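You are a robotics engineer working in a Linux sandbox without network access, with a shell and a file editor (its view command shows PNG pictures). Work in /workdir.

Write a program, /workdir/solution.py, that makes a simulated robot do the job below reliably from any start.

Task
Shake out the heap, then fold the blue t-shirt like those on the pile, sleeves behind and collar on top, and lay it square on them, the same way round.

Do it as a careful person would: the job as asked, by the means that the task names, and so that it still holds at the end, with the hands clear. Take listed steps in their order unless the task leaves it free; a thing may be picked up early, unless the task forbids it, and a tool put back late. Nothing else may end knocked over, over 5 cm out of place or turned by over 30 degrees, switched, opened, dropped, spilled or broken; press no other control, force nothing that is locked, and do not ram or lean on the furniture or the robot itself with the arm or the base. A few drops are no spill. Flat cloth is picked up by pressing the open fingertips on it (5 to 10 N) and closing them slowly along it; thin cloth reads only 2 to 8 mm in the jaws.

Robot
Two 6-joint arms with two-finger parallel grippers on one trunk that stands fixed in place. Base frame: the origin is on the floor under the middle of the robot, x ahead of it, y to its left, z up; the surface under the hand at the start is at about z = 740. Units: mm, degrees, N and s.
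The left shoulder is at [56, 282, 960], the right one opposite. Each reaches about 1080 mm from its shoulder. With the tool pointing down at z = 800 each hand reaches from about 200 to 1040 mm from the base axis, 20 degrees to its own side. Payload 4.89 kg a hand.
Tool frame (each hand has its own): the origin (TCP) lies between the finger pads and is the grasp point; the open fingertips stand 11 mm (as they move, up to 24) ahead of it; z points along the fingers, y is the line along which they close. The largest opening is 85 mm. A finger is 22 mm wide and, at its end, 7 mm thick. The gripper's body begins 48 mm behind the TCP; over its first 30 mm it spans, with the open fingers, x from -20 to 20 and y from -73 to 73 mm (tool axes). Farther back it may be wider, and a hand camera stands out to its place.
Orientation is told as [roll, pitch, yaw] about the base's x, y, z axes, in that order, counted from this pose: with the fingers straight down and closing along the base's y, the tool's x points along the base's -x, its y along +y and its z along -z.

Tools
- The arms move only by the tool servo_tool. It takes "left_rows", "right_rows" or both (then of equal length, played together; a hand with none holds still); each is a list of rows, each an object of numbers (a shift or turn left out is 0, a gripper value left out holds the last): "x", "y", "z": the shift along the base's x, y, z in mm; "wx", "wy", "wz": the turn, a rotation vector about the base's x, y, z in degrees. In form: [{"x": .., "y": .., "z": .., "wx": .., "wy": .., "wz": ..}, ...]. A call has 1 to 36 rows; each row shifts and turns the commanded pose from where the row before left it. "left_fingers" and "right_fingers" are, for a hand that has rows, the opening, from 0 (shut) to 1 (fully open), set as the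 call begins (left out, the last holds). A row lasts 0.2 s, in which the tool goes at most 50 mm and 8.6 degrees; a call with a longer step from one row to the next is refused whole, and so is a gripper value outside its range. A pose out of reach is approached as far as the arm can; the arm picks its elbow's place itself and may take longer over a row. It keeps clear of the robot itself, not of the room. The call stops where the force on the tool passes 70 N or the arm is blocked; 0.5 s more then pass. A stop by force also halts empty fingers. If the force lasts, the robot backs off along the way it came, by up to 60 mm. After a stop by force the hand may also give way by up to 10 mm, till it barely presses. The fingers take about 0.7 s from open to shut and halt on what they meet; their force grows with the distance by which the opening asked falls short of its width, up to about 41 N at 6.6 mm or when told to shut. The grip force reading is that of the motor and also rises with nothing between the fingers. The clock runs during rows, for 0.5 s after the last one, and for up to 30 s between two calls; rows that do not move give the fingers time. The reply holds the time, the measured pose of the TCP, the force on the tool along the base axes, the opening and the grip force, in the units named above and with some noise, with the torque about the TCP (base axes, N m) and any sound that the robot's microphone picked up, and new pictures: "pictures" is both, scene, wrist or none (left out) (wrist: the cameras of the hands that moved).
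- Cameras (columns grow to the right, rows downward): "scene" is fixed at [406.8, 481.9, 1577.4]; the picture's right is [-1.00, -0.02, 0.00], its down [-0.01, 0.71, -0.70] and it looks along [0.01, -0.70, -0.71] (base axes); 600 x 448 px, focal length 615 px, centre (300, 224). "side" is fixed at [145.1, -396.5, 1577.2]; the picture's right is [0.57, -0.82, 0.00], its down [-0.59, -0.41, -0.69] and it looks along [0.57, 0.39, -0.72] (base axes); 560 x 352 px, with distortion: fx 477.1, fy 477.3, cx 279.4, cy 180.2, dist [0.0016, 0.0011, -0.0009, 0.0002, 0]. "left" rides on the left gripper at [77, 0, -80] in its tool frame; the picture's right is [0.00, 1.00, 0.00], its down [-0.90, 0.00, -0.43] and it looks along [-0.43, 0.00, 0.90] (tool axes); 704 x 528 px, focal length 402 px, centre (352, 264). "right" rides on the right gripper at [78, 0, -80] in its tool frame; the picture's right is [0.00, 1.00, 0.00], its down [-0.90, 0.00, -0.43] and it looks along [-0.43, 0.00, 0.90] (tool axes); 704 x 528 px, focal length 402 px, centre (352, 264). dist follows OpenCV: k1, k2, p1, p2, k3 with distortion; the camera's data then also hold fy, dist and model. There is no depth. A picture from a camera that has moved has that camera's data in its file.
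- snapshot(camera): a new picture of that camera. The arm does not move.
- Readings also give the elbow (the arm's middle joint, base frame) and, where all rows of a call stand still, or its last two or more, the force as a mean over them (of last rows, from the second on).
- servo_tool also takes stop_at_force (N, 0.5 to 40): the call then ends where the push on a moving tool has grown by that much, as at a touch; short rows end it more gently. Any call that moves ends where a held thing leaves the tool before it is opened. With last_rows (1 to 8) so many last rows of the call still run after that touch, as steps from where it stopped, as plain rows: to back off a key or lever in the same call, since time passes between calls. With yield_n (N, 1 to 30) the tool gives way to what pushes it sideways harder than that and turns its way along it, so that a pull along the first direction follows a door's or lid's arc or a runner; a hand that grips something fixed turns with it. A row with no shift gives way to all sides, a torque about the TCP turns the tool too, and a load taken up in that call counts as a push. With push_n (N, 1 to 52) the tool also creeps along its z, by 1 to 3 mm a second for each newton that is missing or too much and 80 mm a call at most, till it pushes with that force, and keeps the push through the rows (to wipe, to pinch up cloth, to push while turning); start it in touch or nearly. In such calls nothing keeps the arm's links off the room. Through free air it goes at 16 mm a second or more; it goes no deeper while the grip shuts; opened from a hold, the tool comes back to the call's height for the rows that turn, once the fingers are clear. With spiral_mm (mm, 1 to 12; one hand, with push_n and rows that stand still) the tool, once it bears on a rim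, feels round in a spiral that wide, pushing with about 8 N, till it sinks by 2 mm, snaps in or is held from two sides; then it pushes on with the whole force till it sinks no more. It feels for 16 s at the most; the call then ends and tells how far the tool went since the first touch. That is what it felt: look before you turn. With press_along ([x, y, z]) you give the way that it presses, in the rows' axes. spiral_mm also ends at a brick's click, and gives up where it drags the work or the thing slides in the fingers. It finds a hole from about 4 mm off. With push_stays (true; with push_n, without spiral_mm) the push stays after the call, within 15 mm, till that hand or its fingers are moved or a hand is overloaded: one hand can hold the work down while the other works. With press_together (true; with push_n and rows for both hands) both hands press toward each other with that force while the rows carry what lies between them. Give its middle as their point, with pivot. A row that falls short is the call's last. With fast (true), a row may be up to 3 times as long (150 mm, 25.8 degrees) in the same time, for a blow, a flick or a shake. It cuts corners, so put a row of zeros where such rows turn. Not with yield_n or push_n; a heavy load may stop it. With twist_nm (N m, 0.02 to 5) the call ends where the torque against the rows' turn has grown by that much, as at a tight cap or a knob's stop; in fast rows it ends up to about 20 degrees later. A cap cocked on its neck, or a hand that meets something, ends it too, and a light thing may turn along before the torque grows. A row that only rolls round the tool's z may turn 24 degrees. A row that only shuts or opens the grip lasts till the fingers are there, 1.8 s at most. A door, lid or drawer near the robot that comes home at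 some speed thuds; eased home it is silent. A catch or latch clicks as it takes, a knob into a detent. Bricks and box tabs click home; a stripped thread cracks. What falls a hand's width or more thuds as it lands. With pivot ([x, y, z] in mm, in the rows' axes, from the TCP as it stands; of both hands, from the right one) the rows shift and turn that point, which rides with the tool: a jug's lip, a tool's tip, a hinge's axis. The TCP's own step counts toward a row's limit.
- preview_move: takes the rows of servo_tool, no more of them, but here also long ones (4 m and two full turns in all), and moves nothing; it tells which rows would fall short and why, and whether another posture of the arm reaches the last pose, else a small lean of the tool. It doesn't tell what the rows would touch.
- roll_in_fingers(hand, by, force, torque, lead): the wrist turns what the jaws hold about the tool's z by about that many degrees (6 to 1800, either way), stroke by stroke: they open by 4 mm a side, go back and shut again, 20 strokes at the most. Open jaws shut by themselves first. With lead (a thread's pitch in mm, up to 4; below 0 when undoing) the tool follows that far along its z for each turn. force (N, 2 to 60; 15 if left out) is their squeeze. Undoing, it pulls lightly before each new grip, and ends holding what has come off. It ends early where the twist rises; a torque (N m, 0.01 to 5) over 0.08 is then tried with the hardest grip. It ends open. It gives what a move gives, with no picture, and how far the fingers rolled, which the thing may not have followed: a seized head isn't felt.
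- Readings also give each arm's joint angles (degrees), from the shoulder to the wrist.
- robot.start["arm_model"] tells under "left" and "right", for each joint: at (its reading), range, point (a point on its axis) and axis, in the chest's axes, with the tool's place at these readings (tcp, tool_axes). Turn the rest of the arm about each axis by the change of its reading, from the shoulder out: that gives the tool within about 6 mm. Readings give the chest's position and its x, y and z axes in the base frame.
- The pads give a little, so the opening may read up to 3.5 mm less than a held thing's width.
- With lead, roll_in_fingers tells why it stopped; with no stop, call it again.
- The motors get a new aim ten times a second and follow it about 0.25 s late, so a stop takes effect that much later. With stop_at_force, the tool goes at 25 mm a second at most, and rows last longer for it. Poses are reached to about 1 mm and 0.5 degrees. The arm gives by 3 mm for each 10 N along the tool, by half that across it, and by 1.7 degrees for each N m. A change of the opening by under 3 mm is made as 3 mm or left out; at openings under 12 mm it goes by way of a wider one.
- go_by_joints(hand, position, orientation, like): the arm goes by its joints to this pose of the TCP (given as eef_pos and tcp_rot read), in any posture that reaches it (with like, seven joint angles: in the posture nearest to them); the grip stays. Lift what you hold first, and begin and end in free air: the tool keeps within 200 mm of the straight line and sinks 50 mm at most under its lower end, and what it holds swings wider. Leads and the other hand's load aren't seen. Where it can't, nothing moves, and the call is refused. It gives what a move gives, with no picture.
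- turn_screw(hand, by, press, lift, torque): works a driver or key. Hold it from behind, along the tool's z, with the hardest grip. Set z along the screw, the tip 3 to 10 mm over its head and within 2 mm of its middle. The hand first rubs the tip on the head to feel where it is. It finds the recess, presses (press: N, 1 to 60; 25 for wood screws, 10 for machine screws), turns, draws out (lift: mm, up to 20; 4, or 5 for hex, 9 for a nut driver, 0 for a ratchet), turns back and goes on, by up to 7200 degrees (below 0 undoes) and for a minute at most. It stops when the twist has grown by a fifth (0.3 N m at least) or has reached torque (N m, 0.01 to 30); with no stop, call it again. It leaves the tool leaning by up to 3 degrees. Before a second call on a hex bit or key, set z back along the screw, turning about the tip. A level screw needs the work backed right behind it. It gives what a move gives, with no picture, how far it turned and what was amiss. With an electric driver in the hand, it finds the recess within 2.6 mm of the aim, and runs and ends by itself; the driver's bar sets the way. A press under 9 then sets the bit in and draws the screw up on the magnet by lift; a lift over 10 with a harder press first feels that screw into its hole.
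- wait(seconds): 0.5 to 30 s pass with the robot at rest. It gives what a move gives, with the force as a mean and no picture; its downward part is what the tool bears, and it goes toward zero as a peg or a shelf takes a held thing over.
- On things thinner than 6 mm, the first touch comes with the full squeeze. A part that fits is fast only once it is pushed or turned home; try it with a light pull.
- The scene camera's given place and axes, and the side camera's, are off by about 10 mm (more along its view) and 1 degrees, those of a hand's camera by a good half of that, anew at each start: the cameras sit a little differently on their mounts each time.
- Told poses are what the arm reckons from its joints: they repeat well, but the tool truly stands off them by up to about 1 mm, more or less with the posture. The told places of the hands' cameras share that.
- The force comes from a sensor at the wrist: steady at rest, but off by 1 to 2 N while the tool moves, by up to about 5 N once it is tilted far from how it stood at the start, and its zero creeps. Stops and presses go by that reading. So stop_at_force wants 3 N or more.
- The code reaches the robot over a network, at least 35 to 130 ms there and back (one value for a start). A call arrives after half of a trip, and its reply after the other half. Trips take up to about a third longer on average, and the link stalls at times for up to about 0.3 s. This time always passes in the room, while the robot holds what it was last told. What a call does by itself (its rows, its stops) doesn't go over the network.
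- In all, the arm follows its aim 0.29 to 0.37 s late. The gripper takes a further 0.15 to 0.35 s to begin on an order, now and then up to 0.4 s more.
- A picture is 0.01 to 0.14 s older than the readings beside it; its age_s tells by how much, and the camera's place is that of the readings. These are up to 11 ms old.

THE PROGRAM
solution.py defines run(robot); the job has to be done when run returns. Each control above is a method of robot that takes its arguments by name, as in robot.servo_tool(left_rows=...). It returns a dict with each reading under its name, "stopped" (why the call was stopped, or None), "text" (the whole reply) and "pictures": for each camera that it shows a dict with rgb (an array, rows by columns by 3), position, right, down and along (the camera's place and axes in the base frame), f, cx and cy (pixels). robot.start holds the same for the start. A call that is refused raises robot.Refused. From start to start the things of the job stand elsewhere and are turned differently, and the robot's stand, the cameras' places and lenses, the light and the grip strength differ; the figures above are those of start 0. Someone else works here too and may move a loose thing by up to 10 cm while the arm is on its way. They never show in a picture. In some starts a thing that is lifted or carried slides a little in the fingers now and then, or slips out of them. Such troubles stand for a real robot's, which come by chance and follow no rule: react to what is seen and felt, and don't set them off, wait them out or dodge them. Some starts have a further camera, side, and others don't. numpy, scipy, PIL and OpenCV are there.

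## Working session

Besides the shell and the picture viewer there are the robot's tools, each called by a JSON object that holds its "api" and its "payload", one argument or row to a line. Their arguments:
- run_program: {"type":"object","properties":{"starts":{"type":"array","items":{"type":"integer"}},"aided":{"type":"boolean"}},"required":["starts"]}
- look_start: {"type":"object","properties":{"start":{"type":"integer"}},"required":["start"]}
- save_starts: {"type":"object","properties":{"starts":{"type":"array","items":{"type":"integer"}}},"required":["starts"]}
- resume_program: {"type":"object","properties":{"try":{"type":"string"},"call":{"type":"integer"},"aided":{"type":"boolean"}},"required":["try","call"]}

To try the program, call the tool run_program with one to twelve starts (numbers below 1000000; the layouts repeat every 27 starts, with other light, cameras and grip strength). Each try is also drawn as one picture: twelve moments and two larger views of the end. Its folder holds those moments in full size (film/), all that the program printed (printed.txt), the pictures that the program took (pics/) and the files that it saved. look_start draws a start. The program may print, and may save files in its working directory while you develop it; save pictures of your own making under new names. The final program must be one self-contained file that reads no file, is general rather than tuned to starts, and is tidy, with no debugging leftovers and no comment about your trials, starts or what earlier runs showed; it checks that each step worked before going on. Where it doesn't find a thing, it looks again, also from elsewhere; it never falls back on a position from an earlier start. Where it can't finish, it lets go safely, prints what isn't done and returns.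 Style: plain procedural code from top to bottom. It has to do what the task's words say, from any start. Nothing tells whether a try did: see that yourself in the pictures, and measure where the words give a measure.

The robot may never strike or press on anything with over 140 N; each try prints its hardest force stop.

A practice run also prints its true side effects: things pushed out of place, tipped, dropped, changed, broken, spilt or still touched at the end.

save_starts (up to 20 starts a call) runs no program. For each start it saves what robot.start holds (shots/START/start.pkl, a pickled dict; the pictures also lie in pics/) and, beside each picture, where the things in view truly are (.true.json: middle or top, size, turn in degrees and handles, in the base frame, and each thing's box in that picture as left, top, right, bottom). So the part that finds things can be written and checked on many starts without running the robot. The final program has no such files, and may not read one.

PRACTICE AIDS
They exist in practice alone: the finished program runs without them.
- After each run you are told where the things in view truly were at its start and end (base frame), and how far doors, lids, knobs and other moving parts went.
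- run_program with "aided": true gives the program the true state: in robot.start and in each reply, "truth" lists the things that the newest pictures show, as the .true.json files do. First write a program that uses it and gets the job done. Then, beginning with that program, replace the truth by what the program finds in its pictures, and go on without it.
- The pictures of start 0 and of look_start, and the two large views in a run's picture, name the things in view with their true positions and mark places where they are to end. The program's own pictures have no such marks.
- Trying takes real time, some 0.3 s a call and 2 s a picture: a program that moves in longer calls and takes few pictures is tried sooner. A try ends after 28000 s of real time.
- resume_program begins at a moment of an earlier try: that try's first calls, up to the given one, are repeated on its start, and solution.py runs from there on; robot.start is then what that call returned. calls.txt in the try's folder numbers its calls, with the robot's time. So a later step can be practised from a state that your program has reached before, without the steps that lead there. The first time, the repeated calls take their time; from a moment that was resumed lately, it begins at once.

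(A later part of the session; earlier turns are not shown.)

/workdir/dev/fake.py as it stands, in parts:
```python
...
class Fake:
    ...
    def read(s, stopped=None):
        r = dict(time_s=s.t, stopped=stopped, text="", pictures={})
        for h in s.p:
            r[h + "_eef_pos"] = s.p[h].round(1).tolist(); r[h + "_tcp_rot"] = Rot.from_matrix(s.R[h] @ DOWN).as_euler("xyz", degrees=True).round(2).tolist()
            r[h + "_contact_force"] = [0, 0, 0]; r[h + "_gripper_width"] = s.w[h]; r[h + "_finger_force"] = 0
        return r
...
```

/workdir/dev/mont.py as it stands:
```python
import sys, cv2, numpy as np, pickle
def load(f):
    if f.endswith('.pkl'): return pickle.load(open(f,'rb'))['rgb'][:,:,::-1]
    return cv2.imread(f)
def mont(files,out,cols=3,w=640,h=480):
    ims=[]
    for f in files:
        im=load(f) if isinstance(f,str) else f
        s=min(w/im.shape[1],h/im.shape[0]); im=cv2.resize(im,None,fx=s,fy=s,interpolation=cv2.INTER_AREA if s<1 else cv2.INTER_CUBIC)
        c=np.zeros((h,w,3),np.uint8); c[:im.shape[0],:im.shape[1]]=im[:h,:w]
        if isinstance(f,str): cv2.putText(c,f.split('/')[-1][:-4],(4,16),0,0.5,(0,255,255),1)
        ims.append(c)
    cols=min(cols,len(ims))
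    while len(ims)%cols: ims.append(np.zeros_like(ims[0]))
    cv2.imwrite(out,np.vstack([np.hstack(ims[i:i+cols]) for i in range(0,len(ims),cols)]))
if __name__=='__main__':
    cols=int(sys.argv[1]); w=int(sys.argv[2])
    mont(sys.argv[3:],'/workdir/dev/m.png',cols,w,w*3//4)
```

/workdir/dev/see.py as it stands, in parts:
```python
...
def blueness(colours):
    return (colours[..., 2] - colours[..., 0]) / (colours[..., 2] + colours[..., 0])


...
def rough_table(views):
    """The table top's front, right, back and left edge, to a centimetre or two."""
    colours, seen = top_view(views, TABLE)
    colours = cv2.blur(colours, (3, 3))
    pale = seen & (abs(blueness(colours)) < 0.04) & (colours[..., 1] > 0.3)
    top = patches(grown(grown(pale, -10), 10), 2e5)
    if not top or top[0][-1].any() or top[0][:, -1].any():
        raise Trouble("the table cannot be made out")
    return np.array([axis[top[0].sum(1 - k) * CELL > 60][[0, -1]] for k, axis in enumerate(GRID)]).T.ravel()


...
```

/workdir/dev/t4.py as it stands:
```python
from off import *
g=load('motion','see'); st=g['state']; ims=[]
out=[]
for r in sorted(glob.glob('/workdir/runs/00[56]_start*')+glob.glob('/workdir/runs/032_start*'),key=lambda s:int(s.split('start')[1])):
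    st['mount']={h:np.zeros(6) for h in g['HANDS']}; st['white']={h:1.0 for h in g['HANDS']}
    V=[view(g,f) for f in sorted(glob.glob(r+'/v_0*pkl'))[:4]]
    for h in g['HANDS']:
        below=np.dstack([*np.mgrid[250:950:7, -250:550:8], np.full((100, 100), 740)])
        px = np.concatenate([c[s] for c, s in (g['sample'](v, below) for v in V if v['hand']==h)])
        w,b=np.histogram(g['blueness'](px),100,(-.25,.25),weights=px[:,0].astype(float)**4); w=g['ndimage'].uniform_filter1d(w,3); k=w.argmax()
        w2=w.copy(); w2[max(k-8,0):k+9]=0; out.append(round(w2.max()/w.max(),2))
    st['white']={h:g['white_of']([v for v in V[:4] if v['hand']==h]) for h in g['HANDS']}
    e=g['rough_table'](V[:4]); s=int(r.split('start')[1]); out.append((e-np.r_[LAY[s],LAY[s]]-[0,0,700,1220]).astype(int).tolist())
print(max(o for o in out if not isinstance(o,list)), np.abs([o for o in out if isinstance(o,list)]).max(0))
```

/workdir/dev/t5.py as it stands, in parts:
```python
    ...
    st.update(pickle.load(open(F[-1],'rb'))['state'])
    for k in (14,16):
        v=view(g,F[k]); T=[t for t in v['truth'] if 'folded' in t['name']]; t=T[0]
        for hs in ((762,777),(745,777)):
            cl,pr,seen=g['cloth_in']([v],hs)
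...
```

View /workdir/dev/m.png

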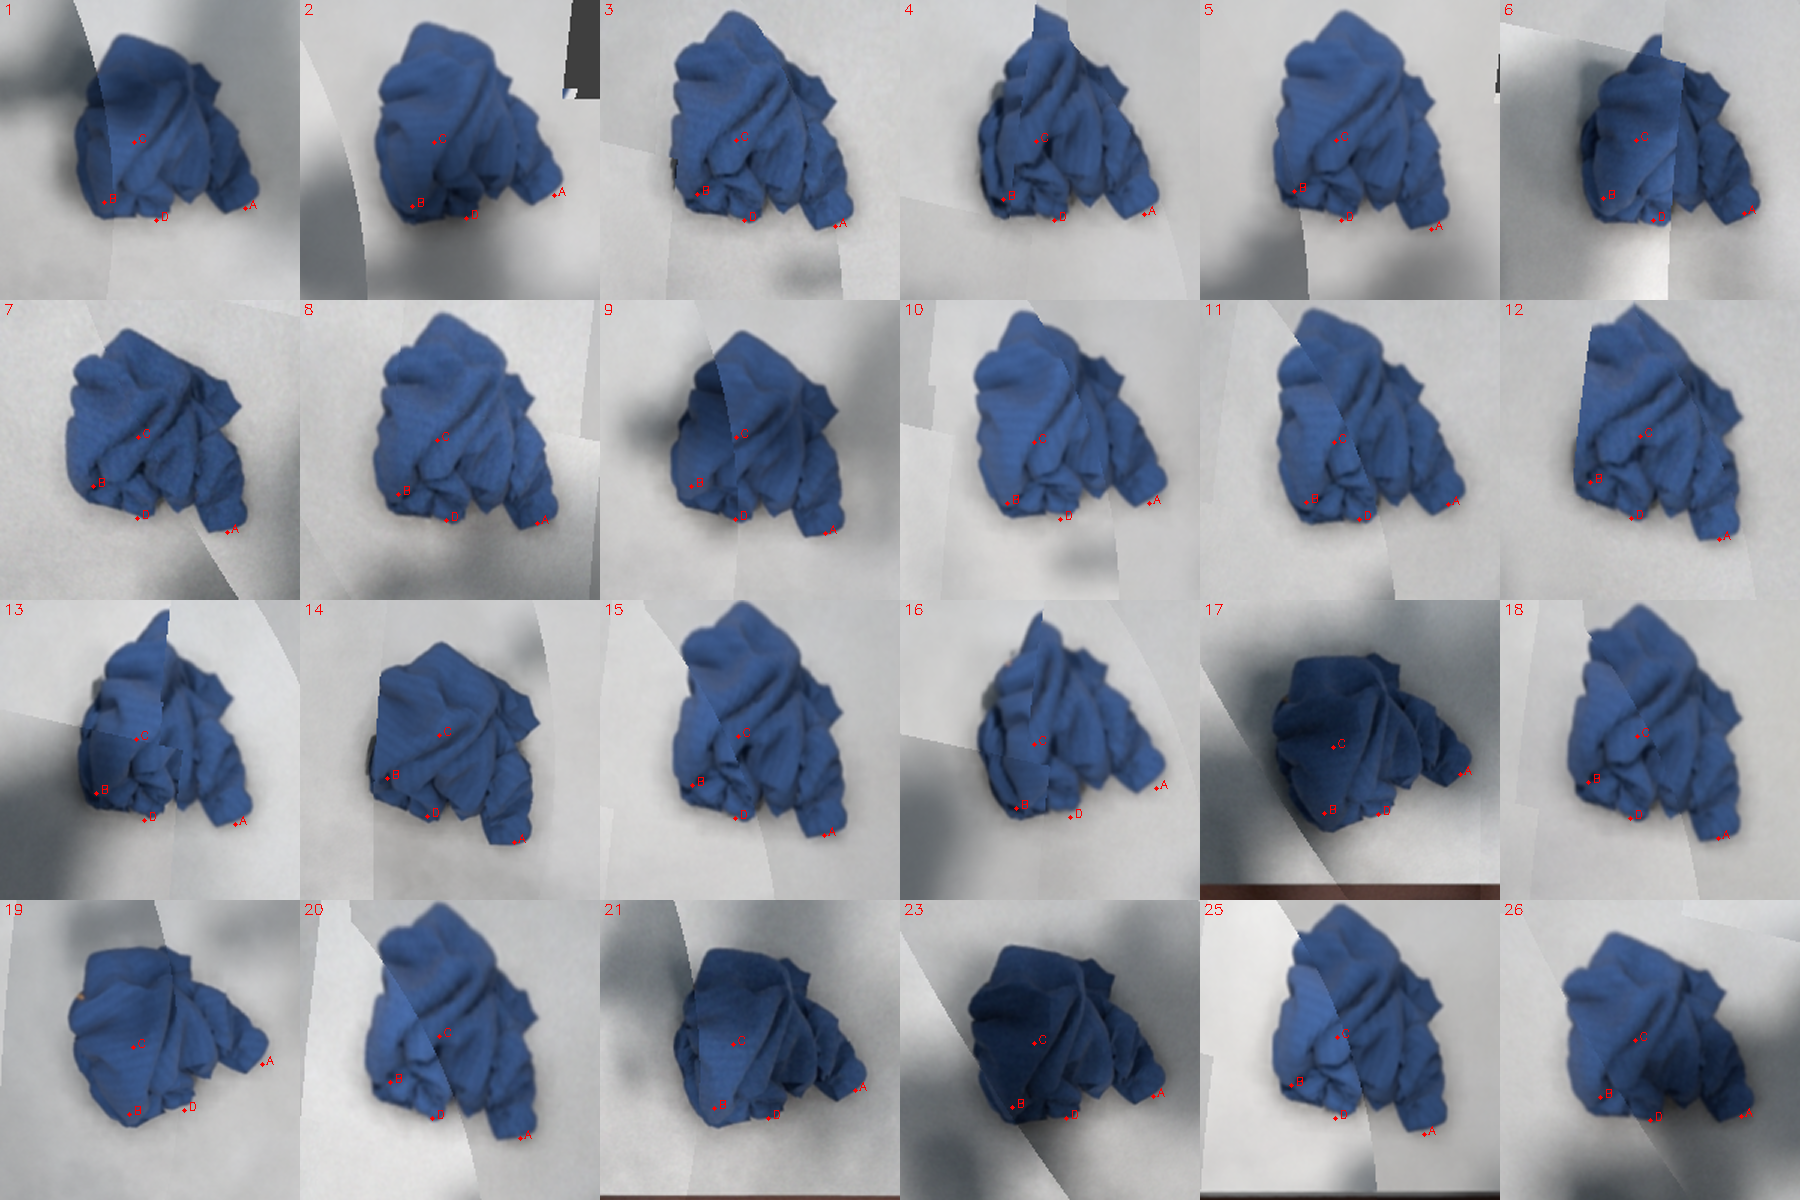

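```bash
cd /workdir/dev; python3 - <<'E'
s=open('see.py').read()
s=s.replace('''    colours = cv2.blur(colours, (3, 3))
    pale = seen & (abs(blueness(colours)) < 0.04) & (colours[..., 1] > 0.3)
''','''    light = colours[..., 1]
    pale = seen & (abs(blueness(cv2.blur(colours, (3, 3)))) < 0.04) & (light > 0.3)
    pale &= light > 0.8 * ndimage.grey_closing(light, 9)
''')
open('see.py','w').write(s)
s=open('t5.py').read()
s=s.replace("T=[t for t in v['truth'] if 'folded' in t['name']]; t=T[0]","P=PILE[int(r.split('start')[1])]; t=dict(centre=P,yaw=P[2],size=[286,372])")
open('t5.py','w').write(s)
open('off.py','a').write('''
PILE={0:(530,508,-105),1:(477,382,-91),2:(709,338,-100),3:(621,598,-91),4:(791,655,-92),5:(736,370,-83),6:(630,691,-93),7:(584,997,-94),8:(727,800,-97),9:(607,440,-85),10:(724,529,-94),11:(713,455,-98),12:(759,574,-81),13:(639,619,-85),14:(564,581,-95),19:(543,438,-99),20:(738,429,-88),21:(533,332,-84),22:(412,550,-89),24:(546,522,-83),25:(785,472,-86),26:(563,943,-90),
15:(790,500,-90),16:(690,640,-90),17:(590,840,-90),18:(810,510,-80),23:(590,840,-90)}
''')
E
python3 t4.py; rm m.png; python3 t5.py
```

```text
0.06 [18 20 16 34]
2_start0 14 (762, 777) collar -0.2 w 269 l 351 dyaw 0.6 dmid 0.5 0.6 foot -175.0 [286, 372] 7360 141
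2_start0 14 (745, 777) collar -0.2 w 269 l 351 dyaw 0.6 dmid 0.5 0.6 foot -175.0 [286, 372] 7360 141
2_start0 16 (762, 777) collar 0.4 w 244 l 318 dyaw -25.3 dmid 32.4 -0.0 foot -111.2 [286, 372] 7280 424
2_start0 16 (745, 777) collar 0.4 w 244 l 318 dyaw -25.3 dmid 32.4 -0.0 foot -111.2 [286, 372] 7280 424
2_start2 14 (762, 777) collar -0.5 w 271 l 350 dyaw -0.7 dmid -2.7 0.4 foot -177.6 [286, 372] 7388 23
2_start2 14 (745, 777) collar -0.5 w 271 l 350 dyaw -0.7 dmid -2.7 0.4 foot -177.6 [286, 372] 7388 23
2_start2 16 (762, 777) collar 0.4 w 263 l 317 dyaw -9.6 dmid 21.5 -4.0 foot -134.8 [286, 372] 7236 415
2_start2 16 (745, 777) collar 0.4 w 263 l 317 dyaw -9.6 dmid 21.5 -4.0 foot -134.8 [286, 372] 7236 415
2_start4 14 (762, 777) collar -0.4 w 268 l 349 dyaw -0.5 dmid -2.6 -0.7 foot -177.3 [286, 372] 7204 0
2_start4 14 (745, 777) collar -0.4 w 268 l 349 dyaw -0.5 dmid -2.6 -0.7 foot -177.3 [286, 372] 7204 0
2_start4 16 (762, 777) collar 0.2 w 269 l 284 dyaw 0.3 dmid 27.1 -1.2 foot -115.0 [286, 372] 7144 409
2_start4 16 (745, 777) collar 0.2 w 269 l 284 dyaw 0.3 dmid 27.1 -1.2 foot -115.0 [286, 372] 7144 409
2_start7 14 (762, 777) collar -1.3 w 270 l 353 dyaw -0.7 dmid 2.6 0.2 foot -173.7 [286, 372] 6500 0
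2_start7 14 (745, 777) collar -1.3 w 270 l 353 dyaw -0.7 dmid 2.6 0.2 foot -173.7 [286, 372] 6500 0Traceback (most recent call last):
  File "/workdir/dev/t5.py", line 11, in <module>
    m=[p for p in g['patches'](cl) if p[tuple(g['cells_of'](np.array(t['centre'][:2])))]][0]
      ~~~~~~~~~~~~~~~~~~~~~~~~~~~~~~~~~~~~~~~~~~~~~~~~~~~~~~~~~~~~~~~~~~~~~~~~~~~~~~~~~~~^^^
IndexError: list index out of range
```

```bash
cd /workdir/dev; sed -i 's/for k in (14,16):/for k in (14,):/; s/for hs in ((762,777),(745,777)):/for hs in ((762,777),):/' t5.py; python3 t5.py
```

```text
2_start0 14 (762, 777) collar -0.2 w 269 l 351 dyaw 0.6 dmid 0.5 0.6 foot -175.0 [286, 372] 7360 141
2_start2 14 (762, 777) collar -0.5 w 271 l 350 dyaw -0.7 dmid -2.7 0.4 foot -177.6 [286, 372] 7388 23
2_start4 14 (762, 777) collar -0.4 w 268 l 349 dyaw -0.5 dmid -2.6 -0.7 foot -177.3 [286, 372] 7204 0
2_start7 14 (762, 777) collar -1.3 w 270 l 353 dyaw -0.7 dmid 2.6 0.2 foot -173.7 [286, 372] 6500 0
2_start8 14 (762, 777) collar -1.4 w 270 l 352 dyaw -0.5 dmid -2.7 1.8 foot -178.5 [286, 372] 7272 71
_start10 14 (762, 777) collar -0.0 w 270 l 349 dyaw -0.6 dmid -0.6 -0.7 foot -175.1 [286, 372] 7256 0
_start19 14 (762, 777) collar 0.2 w 270 l 350 dyaw -0.8 dmid -2.6 -1.4 foot -177.4 [286, 372] 7176 0
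_start21 14 (762, 777) collar -1.0 w 270 l 352 dyaw -0.6 dmid 0.2 -1.5 foot -175.6 [286, 372] 7176 0
_start22 14 (762, 777) collar -1.5 w 270 l 353 dyaw -0.9 dmid 0.6 -1.0 foot -175.9 [286, 372] 7052 0
_start24 14 (762, 777) collar -0.3 w 270 l 352 dyaw -0.3 dmid -0.8 -0.1 foot -176.7 [286, 372] 7272 0
_start26 14 (762, 777) collar -1.2 w 251 l 354 dyaw -0.2 dmid 0.2 -8.7 foot -176.9 [286, 372] 6468 501
```

View /workdir/dev/m.png

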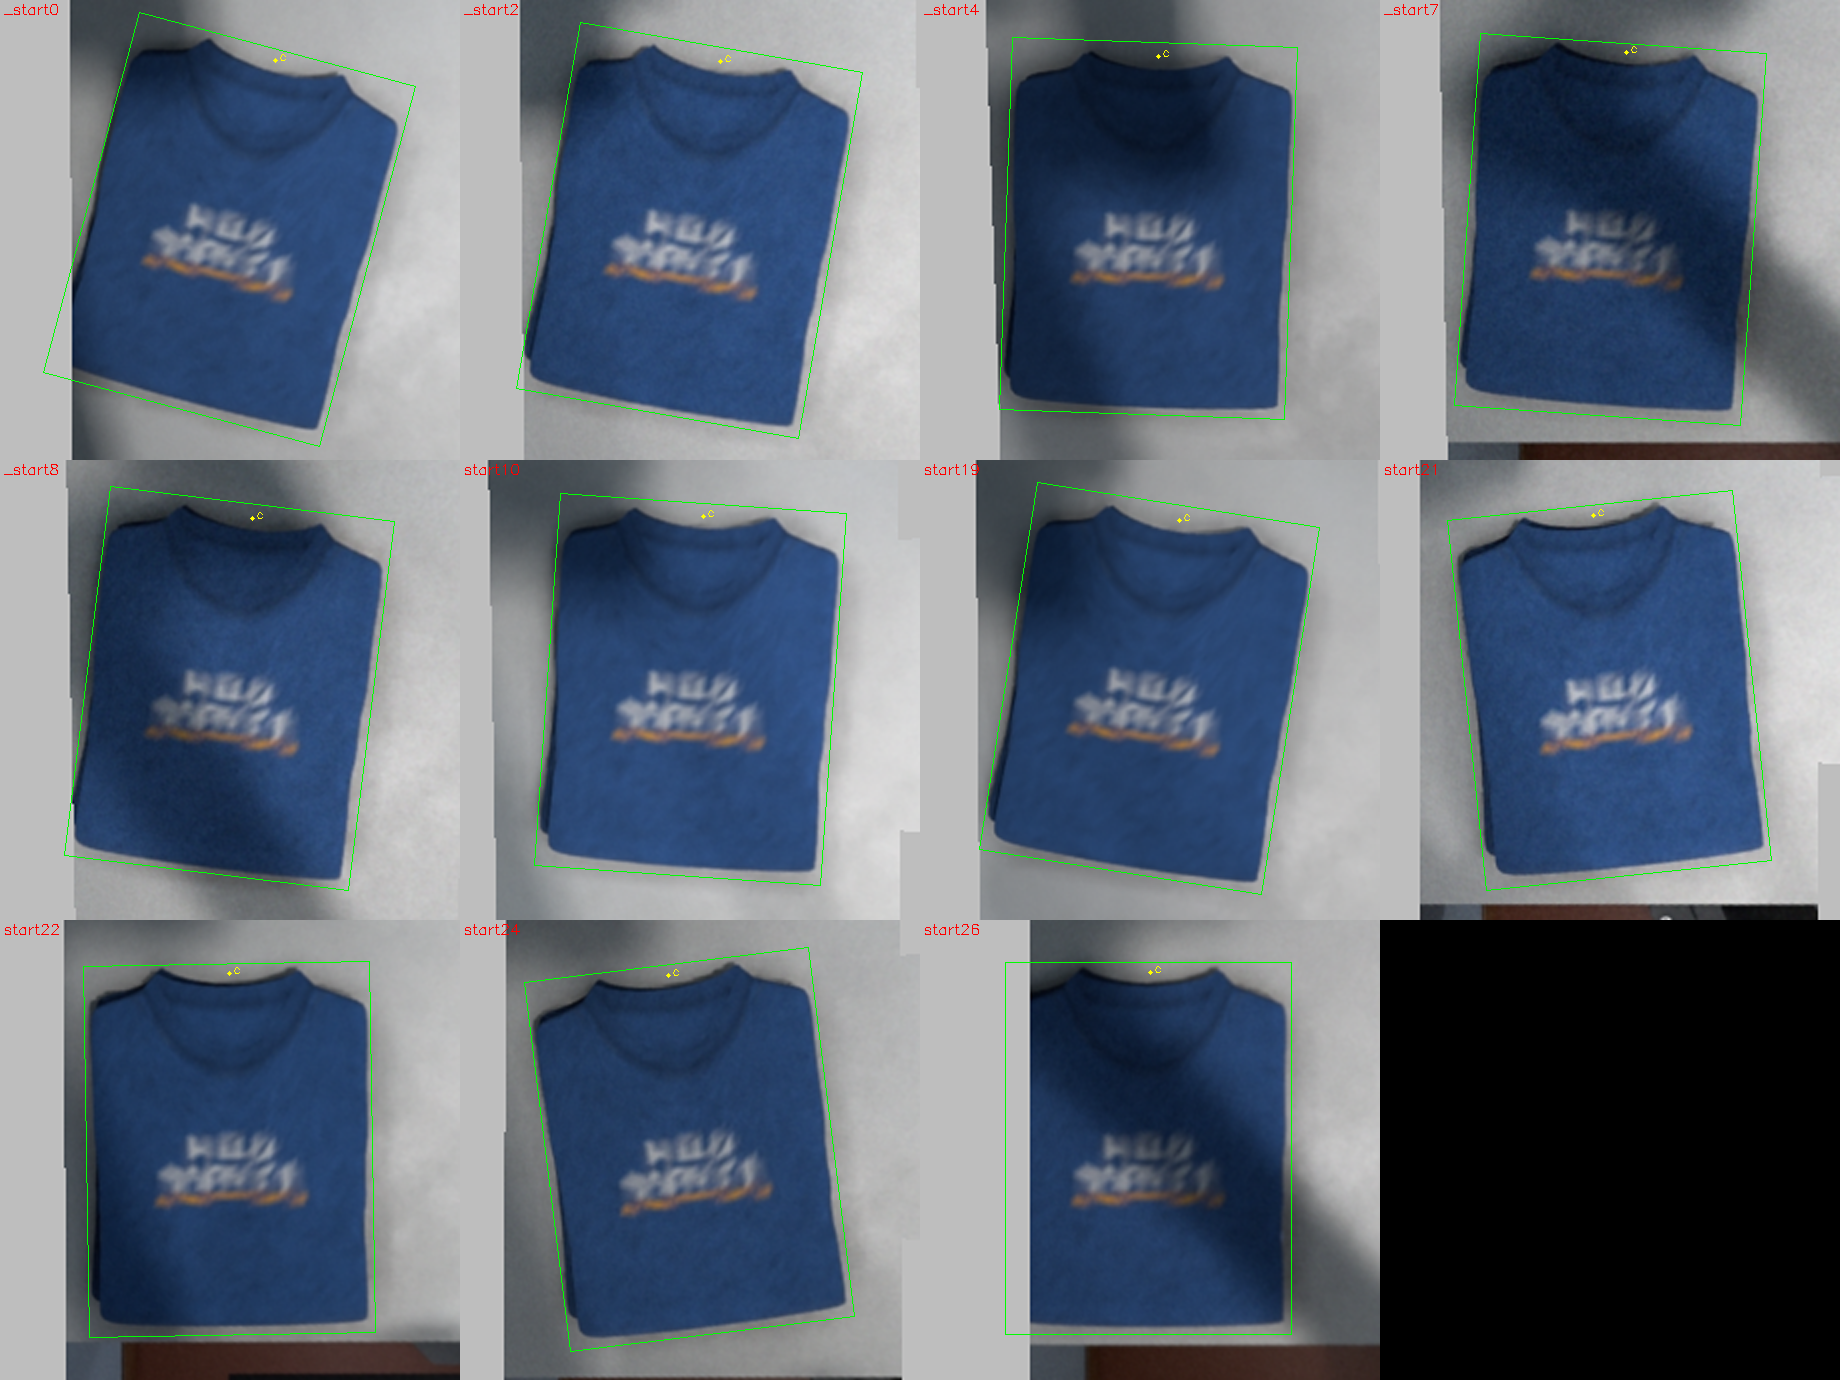

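```bash
cd /workdir/dev; wc -l *.py; cat motion.py
```

```text
   46 arm.py
  227 base.py
   22 col.py
   34 dbg.py
   49 fake.py
   14 lay.py
   13 lg.py
   18 mont.py
  217 motion.py
   41 off.py
   18 om.py
   23 ortho.py
   21 overview.py
  192 see.py
   55 shape.py
   18 t1.py
    5 t2.py
    7 t3.py
   14 t4.py
   20 t5.py
   11 x1.py
 1065 total
"""Shake out a t-shirt, fold it like those on the pile and lay it square on them.

The shirt is hung from a sleeve, shaken and caught at its lowest corner, laid out, and taken up along
the line of its first fold. Laid face down, it gets its other side and its hem folded in. The package
is then hung from its folded edge and laid face up on the pile. Where both hands cannot reach the
pile, the pile is drawn nearer first and pushed back to its place afterwards.
"""
import cv2
import numpy as np
from scipy import ndimage
from scipy.optimize import least_squares
from scipy.spatial.transform import Rotation

HANDS = ("left", "right")
SHOULDER = {"left": np.array([60.0, 420.0]), "right": np.array([60.0, -420.0])}
X, Y = np.eye(2)
UP = np.array([0.0, 0.0, 1.0])
DOWN = np.diag([-1.0, 1.0, -1.0])
MIRROR = np.diag([1.0, -1.0, 1.0])
CAMERA_AT = np.array([77.0, 0.0, -80.0])
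STILL = {"x": 0.0}
TABLE = 740.0
PILE_TOP = TABLE + 39
CELL = 2.0
GRID = np.arange(0, 1400, CELL), np.arange(-900, 1400, CELL)

state = {}


class Trouble(Exception):
    """A step did not come out as planned."""


class Missed(Trouble):
    """A grasp failed and left the cloth as it was, so the step can be tried again."""


# ---------------------------------------------------------------- geometry

def length(v):
    return np.linalg.norm(v, axis=-1)


def unit(v):
    return v / length(v)


def heading(v):
    return np.degrees(np.arctan2(v[1], v[0]))


def toward(degrees):
    return np.array([np.cos(np.radians(degrees)), np.sin(np.radians(degrees))])


def left_of(v):
    return np.array([-v[1], v[0]])


def at(spot, z):
    return np.array([spot[0], spot[1], z], float)


def turn(axis, degrees):
    return Rotation.from_rotvec(np.asarray(axis, float) * degrees, degrees=True).as_matrix()


def tool(yaw, lean=0.0, way=X):
    """Fingers down with this yaw, then leaned so that they point along a level direction."""
    return turn(at(-left_of(way), 0), lean) @ turn(UP, yaw) @ DOWN


def position(hand):
    return np.array(state["reading"][hand + "_eef_pos"], float)


def attitude(hand):
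    return Rotation.from_euler("xyz", state["reading"][hand + "_tcp_rot"], degrees=True).as_matrix() @ DOWN


def opening(hand):
    return state["reading"][hand + "_gripper_width"]


# ---------------------------------------------------------------- arms

def posture(hand, p, R):
    """For a tool pose: the distance from shoulder to wrist, and the arm's links as line segments."""
    flip = MIRROR if hand == "right" else np.eye(3)
    p, R = flip @ p, flip @ R @ flip
    along, shoulder = R[:, 2], at(SHOULDER["left"], 960)
    wrist = p - 242 * along
    w = wrist - shoulder
    out = np.sqrt(max(w[0] ** 2 + w[1] ** 2 - 134 ** 2, 1.0))
    swing = np.arctan2(w[1], w[0]) + np.arctan2(134, out)
    ahead, side = np.array([[np.cos(swing), np.sin(swing), 0], [-np.sin(swing), np.cos(swing), 0]])
    link = unit((along @ ahead) * UP - along[2] * ahead)
    out, up = out - 100 * (link @ ahead), w[2] - 100 * link[2]
    span = np.hypot(out, up)
    bend = np.arccos(np.clip((span ** 2 - 425 ** 2 - 392 ** 2) / (2 * 425 * 392), -1, 1))
    lift = np.arctan2(out, up) - np.arctan2(392 * np.sin(bend), 425 + 392 * np.cos(bend))
    knuckle = wrist - 100 * link
    forearm = knuckle + 127 * side
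    elbow = shoulder + 425 * (np.sin(lift) * ahead + np.cos(lift) * UP) - 7 * side
    lens = p + R @ CAMERA_AT
    links = np.array([[p - 60 * along, wrist - 15 * along], [wrist, knuckle - 15 * link],
                      [knuckle, forearm + 15 * side], [forearm, elbow], [elbow, elbow - 130 * side],
                      [elbow - 130 * side, shoulder - 138 * side], [lens, lens]])
    return span, links @ flip


def gaps(one, other):
    """Distances between the links of two arms."""
    share = np.linspace(0, 1, 12)[:, None, None]
    points = (one[:, 0] * (1 - share) + one[:, 1] * share)[:, :, None] - other[:, 0]
    way = other[:, 1] - other[:, 0]
    foot = np.clip((points * way).sum(-1) / ((way * way).sum(-1) + 1e-9), 0, 1)
    return length(points - foot[..., None] * way).min(0).ravel()


def overreach(span, links):
    """By how many mm an arm is too stretched, too folded, or too near the table and the walls."""
    ends = links.reshape(-1, 3)
    return np.maximum([span - 798, 215 - span, TABLE + 45 - ends[:, 2].min(),
                       *(ends[:, :2].max(0) + 75 - state["far corner"])], 0)


def strain(poses):
    """By how many mm {hand: pose} breaks the limits of reach and room; a hand left out stands still."""
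    arms = {h: posture(h, *(poses[h] if h in poses else (position(h), attitude(h)))) for h in HANDS}
    return np.concatenate([overreach(*arms[h]) for h in poses] +
                          [np.maximum(114 - gaps(arms["left"][1], arms["right"][1]), 0)])


def ease(poses, guess=None):
    """Lean the tools as little as will bring the poses within reach and clear of each other."""
    def leaned(leans):
        return {h: (p, turn(at(lean, 0), 1) @ R) for (h, (p, R)), lean in zip(poses.items(), leans.reshape(-1, 2))}

    leans = np.zeros(2 * len(poses))
    if strain(poses).any():
        leans = least_squares(lambda v: np.concatenate([0.25 * v, strain(leaned(v))]),
                              leans if guess is None else guess, x_scale=10.0, ftol=1e-3, max_nfev=20).x
    return leaned(leans), leans


def difference(a, b):
    return b[0] - a[0], Rotation.from_matrix(b[1] @ a[1].T).as_rotvec(degrees=True)


def pieces(a, b, step, angle):
    """In how many steps of this size the hands get from poses a to poses b."""
    return max(1, *(int(np.ceil(max(length(np.array(difference(a[h], b[h]))) / [step, angle]))) for h in b))


def servo(**arguments):
    state["reading"] = state["robot"].servo_tool(**arguments)
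    return state["reading"]["stopped"]


def move(stops, step=45.0, fingers=None, rest=0, **options):
    """Go through a list of {hand: (position, attitude)}. Tells whether a touch ended the move."""
    wanted = last = {h: (position(h), attitude(h)) for h in stops[0]}
    rows, leans = {h: [] for h in last}, None
    for goal in stops:
        way = {h: difference(wanted[h], goal[h]) for h in goal}
        for share in np.linspace(0, 1, pieces(wanted, goal, 130, 30) + 1)[1:]:
            poses, leans = ease({h: (p + share * way[h][0], turn(way[h][1], share) @ R)
                                 for h, (p, R) in wanted.items()}, leans)
            count = pieces(last, poses, step, 8)
            for h in poses:
                row = np.concatenate(difference(last[h], poses[h])) / count
                rows[h] += [dict(zip(("x", "y", "z", "wx", "wy", "wz"), row.tolist()))] * count
            last = poses
        wanted = goal
    for h in rows:
        rows[h] += [STILL] * rest
        if fingers is not None:
            options[h + "_fingers"] = fingers / 85
    for first in range(0, max(map(len, rows.values())), 36):
        stopped = servo(**{h + "_rows": rows[h][first:first + 36] for h in rows}, **options)
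        if stopped and "changed by as much" in stopped:
            return True
        if stopped:
            raise Trouble(stopped)
    if max(length(position(h) - last[h][0]) for h in last) > 25:
        raise Trouble("a hand fell short of its goal")
    return False


def shift(hands, offset, **options):
    return move([{h: (position(h) + offset, attitude(h)) for h in hands}], **options)


def set_fingers(hands, width, **options):
    servo(**{h + "_rows": [STILL] * 2 for h in hands}, **{h + "_fingers": width / 85 for h in hands}, **options)


def touch_down(hand, force=4):
    if not shift([hand], (TABLE - position(hand)[2]) * UP, stop_at_force=force):
        raise Trouble("the fingers found no surface")


def shake(hands, depth, times):
    rows = [{"z": -depth}, STILL, {"z": depth}, STILL] * times
    stopped = servo(**{h + "_rows": rows for h in hands}, fast=True)
    if stopped:
        raise Trouble(stopped)


def let_go(hands, away, width=22):
    """Open a little, slip out of the cloth, and rise clear of it."""
    set_fingers(hands, width)
    shift(hands, at(away, 45), step=25)
    shift(hands, 90 * UP)
```

```bash
cd /workdir/dev; cat see.py; cat shape.py
```

```text
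# ---------------------------------------------------------------- pictures

def take(hand):
    """A picture of a hand's camera, with the parts of it that the robot itself does not cover."""
    picture = state["robot"].snapshot(camera=hand)["pictures"][hand]
    view = {"hand": hand, "rgb": cv2.GaussianBlur(picture["rgb"].astype(np.float32), (0, 0), 0.7),
            "eye": np.array(picture["position"]), "axes": np.stack([picture[k] for k in ("right", "down", "along")], 1),
            "f": picture["f"], "centre": np.array([picture["cx"], picture["cy"]]) - 0.5}
    free = np.zeros(view["rgb"].shape[:2], np.uint8)
    free[3:305, 3:-3] = 1
    free[305:-3, 250:440] = opening(hand) > 80
    for arm in HANDS:
        links = posture(arm, position(arm), attitude(arm))[1]
        for k in range(3, 6) if arm == hand else range(7):
            pixels, depths = project(view, np.linspace(*links[k], 12))
            for pixel, depth in zip(pixels[depths > 120], depths[depths > 120]):
                cv2.circle(free, tuple(map(int, pixel)), int(view["f"] * (55 if k in (0, 6) else 85) / depth), 0, -1)
    view["free"] = free
    return view


def camera(view):
    """Where the camera stood and how, with its mount's error taken out."""
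    error = state["mount"][view["hand"]]
    return view["eye"] + view["axes"] @ error[:3], view["axes"] @ turn(error[3:], 1)


def project(view, points):
    eye, axes = camera(view)
    local = (points - eye) @ axes
    return view["centre"] + view["f"] * local[..., :2] / np.maximum(local[..., 2:], 1), local[..., 2]


def sample(view, points):
    """The colours that a view shows at a grid of points, and which of the points it shows."""
    pixels = project(view, points)[0].astype(np.float32)
    colours = cv2.remap(view["rgb"], pixels, None, cv2.INTER_LINEAR) + 3
    return colours / state["white"][view["hand"]], cv2.remap(view["free"], pixels, None, cv2.INTER_NEAREST) > 0


def blueness(colours):
    return (colours[..., 2] - colours[..., 0]) / (colours[..., 2] + colours[..., 0])


def white_of(views):
    """The table's colour in one camera: the commonest pale tint in front of the robot."""
    ahead = np.dstack([*np.mgrid[250:950:7, -250:550:8], np.full((100, 100), TABLE)])
    pixels = np.concatenate([colours[seen] for colours, seen in (sample(view, ahead) for view in views)])
    tints = blueness(pixels)
    weights, bins = np.histogram(tints, 100, (-0.25, 0.25), weights=pixels[:, 0] ** 4)
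    alike = pixels[abs(tints - bins[ndimage.uniform_filter1d(weights, 3).argmax()]) < 0.012]
    return np.median(alike[alike[:, 1] >= np.median(alike[:, 1])], 0)


def spots_of(cells):
    return np.array([GRID[0][0], GRID[1][0]]) + CELL * np.asarray(cells, float)


def cells_of(spots):
    return np.rint((spots - spots_of([0, 0])) / CELL).astype(np.int32)


def top_view(views, z):
    """The plane at height z, each cell from the view that looks down on it most steeply, and the cells seen."""
    points = np.dstack([*np.meshgrid(*GRID, indexing="ij"), np.full((len(GRID[0]), len(GRID[1])), z)])
    colours, best = np.ones(points.shape, np.float32), np.full(points.shape[:2], 1.6)
    for view in views:
        shown, seen = sample(view, points)
        slant = np.hypot(GRID[0][:, None] - view["eye"][0], GRID[1] - view["eye"][1]) / (view["eye"][2] - z)
        better = seen & (slant < best)
        colours[better], best[better] = shown[better], slant[better]
    return colours, best < 1.6


def grown(mask, radius):
    """A mask widened by this radius, or narrowed where it is below zero."""
    disc = cv2.getStructuringElement(cv2.MORPH_ELLIPSE, (2 * int(abs(radius) / CELL) + 1,) * 2)
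    return (cv2.dilate if radius > 0 else cv2.erode)(mask.astype(np.uint8), disc) > 0


def patches(mask, least=0.0):
    """The connected parts of a mask that cover at least this many square mm, largest first."""
    _, labels, stats, _ = cv2.connectedComponentsWithStats(mask.astype(np.uint8), connectivity=4)
    areas = stats[1:, cv2.CC_STAT_AREA] * CELL ** 2
    return [labels == k + 1 for k in np.argsort(-areas)[:4] if areas[k] >= least]


def filled(outline):
    mask = np.zeros((len(GRID[0]), len(GRID[1])), np.uint8)
    return cv2.fillPoly(mask, [cells_of(outline)[:, ::-1].copy()], 1) > 0


def outline_of(mask):
    """The border of a patch, counter-clockwise, as points 2 mm apart."""
    contour = cv2.findContours(mask.astype(np.uint8), cv2.RETR_EXTERNAL, cv2.CHAIN_APPROX_NONE)[0][0]
    points = ndimage.gaussian_filter1d(spots_of(contour[:, 0, ::-1]), 1.2, axis=0, mode="wrap")
    if cv2.contourArea(points.astype(np.float32), oriented=True) < 0:
        points = points[::-1]
    points = np.vstack([points, points[:1]])
    run = np.concatenate([[0], np.cumsum(length(np.diff(points, axis=0)))])
    return np.stack([np.interp(np.arange(0, run[-1], 2.0), run, points[:, k]) for k in range(2)], 1)


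def vantage(hand, spot, height, yaw):
    """A pose from which the hand's camera looks down on a spot, as steeply as the arm can."""
    home = SHOULDER[hand] * [1, 0.7] + 360 * X
    upright = tool(yaw)
    sight = upright @ unit(np.array([-0.17, 0.0, 1.0]))
    for share in np.linspace(0, 1, 41):
        eye = at(spot + share * (home - spot), TABLE + height)
        R = Rotation.align_vectors([at(spot, TABLE) - eye], [sight])[0].as_matrix() @ upright
        if not overreach(*posture(hand, eye - R @ CAMERA_AT, R)).any():
            break
    return eye - R @ CAMERA_AT, R


def look(spots, height=600, yaw=-90):
    """Pictures from above of {hand: spot}."""
    move([{h: vantage(h, spot, height, yaw) for h, spot in spots.items()}], fingers=85, rest=1)
    return [take(h) for h in spots]


# ---------------------------------------------------------------- the table

def rough_table(views):
    """The table top's front, right, back and left edge, to a centimetre or two."""
    colours, seen = top_view(views, TABLE)
    light = colours[..., 1]
    pale = seen & (abs(blueness(cv2.blur(colours, (3, 3)))) < 0.04) & (light > 0.3)
    pale &= light > 0.8 * ndimage.grey_closing(light, 9)
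    top = patches(grown(grown(pale, -10), 10), 2e5)
    if not top or top[0][-1].any() or top[0][:, -1].any():
        raise Trouble("the table cannot be made out")
    return np.array([axis[top[0].sum(1 - k) * CELL > 60][[0, -1]] for k, axis in enumerate(GRID)]).T.ravel()


def edge_pixels(view, edges, side):
    """Where a view from over the table shows one of its edges: a step in tint at the walls, else in brightness."""
    axis, outward = side % 2, 1 if side > 1 else -1
    steps, stations = np.arange(-32, 32, 0.5), np.arange(edges[1 - axis] + 40, edges[3 - axis] - 40, 3.0)
    points = np.full((len(stations), len(steps), 3), TABLE)
    points[..., axis], points[..., 1 - axis] = edges[side] + outward * steps, stations[:, None]
    colours, seen = sample(view, points)
    colours = cv2.GaussianBlur(colours, (0, 0), 2)
    change = np.gradient(blueness(colours) / 0.004 if side > 1 else -colours[..., 1] / 0.012, axis=1)
    index, found = np.arange(len(stations)), change[:, 16:-16].argmax(1) + 16
    bare = np.maximum.accumulate(abs(blueness(colours)), axis=1)[index, found - 14] < 0.08
    good = seen.all(1) & bare & (change[index, found] > 1) & ((view["eye"][axis] - edges[side]) * outward < 0)
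    return project(view, points[index, found][good][::4])[0]


def fit_table(views, edges):
    """Fit the table's edges, and the errors of both cameras' mounts, to the edges in all views."""
    marks = [(view, side, edge_pixels(view, edges, side)) for view in views for side in range(4)]

    def misfit(guess):
        state["mount"] = {"left": guess[:6], "right": guess[6:12]}
        misses = [guess[:12] / np.tile([5, 5, 12, 0.6, 0.6, 0.6], 2), (guess[12:16] - edges) / 30, guess[16:]]
        for view, side, pixels in marks:
            if len(pixels) > 4:
                eye, axes = camera(view)
                ways = np.insert((pixels - view["centre"]) / view["f"], 2, 1, axis=1) @ axes.T
                depths = (TABLE - eye[2]) / ways[:, 2]
                spots = (eye + ways * depths[:, None]) @ turn(UP, guess[16])
                misses.append((spots[:, side % 2] - guess[12 + side]) * view["f"] / depths)
        return np.concatenate(misses)

    start = np.concatenate([state["mount"]["left"], state["mount"]["right"], edges, [0]])
    best = least_squares(misfit, start, loss="soft_l1", x_scale="jac", max_nfev=25).x
    misfit(best)
    return best[12:16]


def survey_table():
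    """Find the table, and use its edges to calibrate the hands' cameras."""
    views = []
    for lean in (0, 22):
        move([{"left": (np.array([380.0, 330, 1400]), tool(0, lean, Y)),
               "right": (np.array([380.0, -170, 1400]), tool(0, lean / 2, Y))}], fingers=85, rest=1)
        views += [take(h) for h in HANDS]
    state["white"] = {h: white_of([view for view in views if view["hand"] == h]) for h in HANDS}
    edges = rough_table(views)
    state["far corner"] = edges[2:]
    spots = {"left": edges[:2] + [200, 780], "right": edges[:2] + [200, 150]}
    for height, yaw in ((620, 80), (330, 110), (330, 20), (330, -110), (620, -80)):
        views += look(spots, height, yaw)
    fit_table(views, edges)
    edges = fit_table(views, rough_table(views))
    state["near corner"], state["far corner"] = edges[:2], edges[2:]
    return views


# ---------------------------------------------------------------- shapes

def cloth_in(views, heights):
    """Cloth on or beside the table that fills the space between these heights; its print; and the cells seen."""
    room = filled(np.array([[0, state["near corner"][1] - 90], [state["far corner"][0] - 8, state["near corner"][1] - 90],
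                            state["far corner"] - 8, [0, state["far corner"][1] - 8]]))
    cloth = room
    for z in heights:
        colours, seen = top_view(views, z)
        blue = seen & (blueness(colours) > 0.22)
        printed = ndimage.binary_fill_holes(blue) & seen & ~blue
        cloth = cloth & (blue | printed)
    return grown(grown(cloth, -3), 3), printed, seen | ~room


def corners_of(outline):
    """The indices of an outline's sharp outer corners."""
    before, after = outline - np.roll(outline, 6, 0), np.roll(outline, -6, 0) - outline
    bend = (heading(after.T) - heading(before.T) + 180) % 360 - 180
    return np.flatnonzero((bend > 25) & (bend == ndimage.maximum_filter1d(bend, 11, mode="wrap")))


def collar_of(outline, facing=None):
    """The middle between the collar's two points, and the direction in which the collar faces; None if none shows."""
    best, found = 3.0, None
    corners = corners_of(outline)
    for first in corners:
        for count in (corners - first) % len(outline):
            if 60 < count < 115:
                arc = np.roll(outline, -first, 0)[:count + 1]
                middle, width = (arc[0] + arc[-1]) / 2, length(arc[-1] - arc[0])
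                out = -left_of(unit(arc[-1] - arc[0]))
                bow = 1 - ((arc - middle) @ left_of(out) / (width / 2)) ** 2
                depth = (middle - arc) @ out @ bow / (bow @ bow)
                score = np.hypot.reduce([(width - 156) / 12, (depth - 27) / 6, np.std((middle - arc) @ out - depth * bow) / 2.5,
                                         0 if facing is None else length(out - facing) / 0.3])
                if score < best:
                    best, found = score, (middle, out)
    return found


def box_of(outline, axis):
    """A folded garment's rectangle: the middle of its foot, its axis from there to the collar, its width and length."""
    for _ in range(3):
        along, beside = outline @ axis, outline @ left_of(axis)
        share = (along - along.min()) / np.ptp(along)
        sides = [(share > 0.12) & (share < 0.75) & (sign * (beside - beside.mean()) > 0) for sign in (1, -1)]
        axis = unit(axis + left_of(axis) * np.mean([np.polyfit(along[k], beside[k], 1)[0] for k in sides]))
    along, beside = outline @ axis, outline @ left_of(axis)
    left, right = (np.median(beside[k]) for k in sides)
    foot = np.median(along[(share < 0.5) & (abs(beside - (left + right) / 2) < 0.38 * (left - right))])
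    return {"foot": foot * axis + (left + right) / 2 * left_of(axis), "axis": axis, "width": left - right,
            "length": along.max() - foot, "outline": outline}
```

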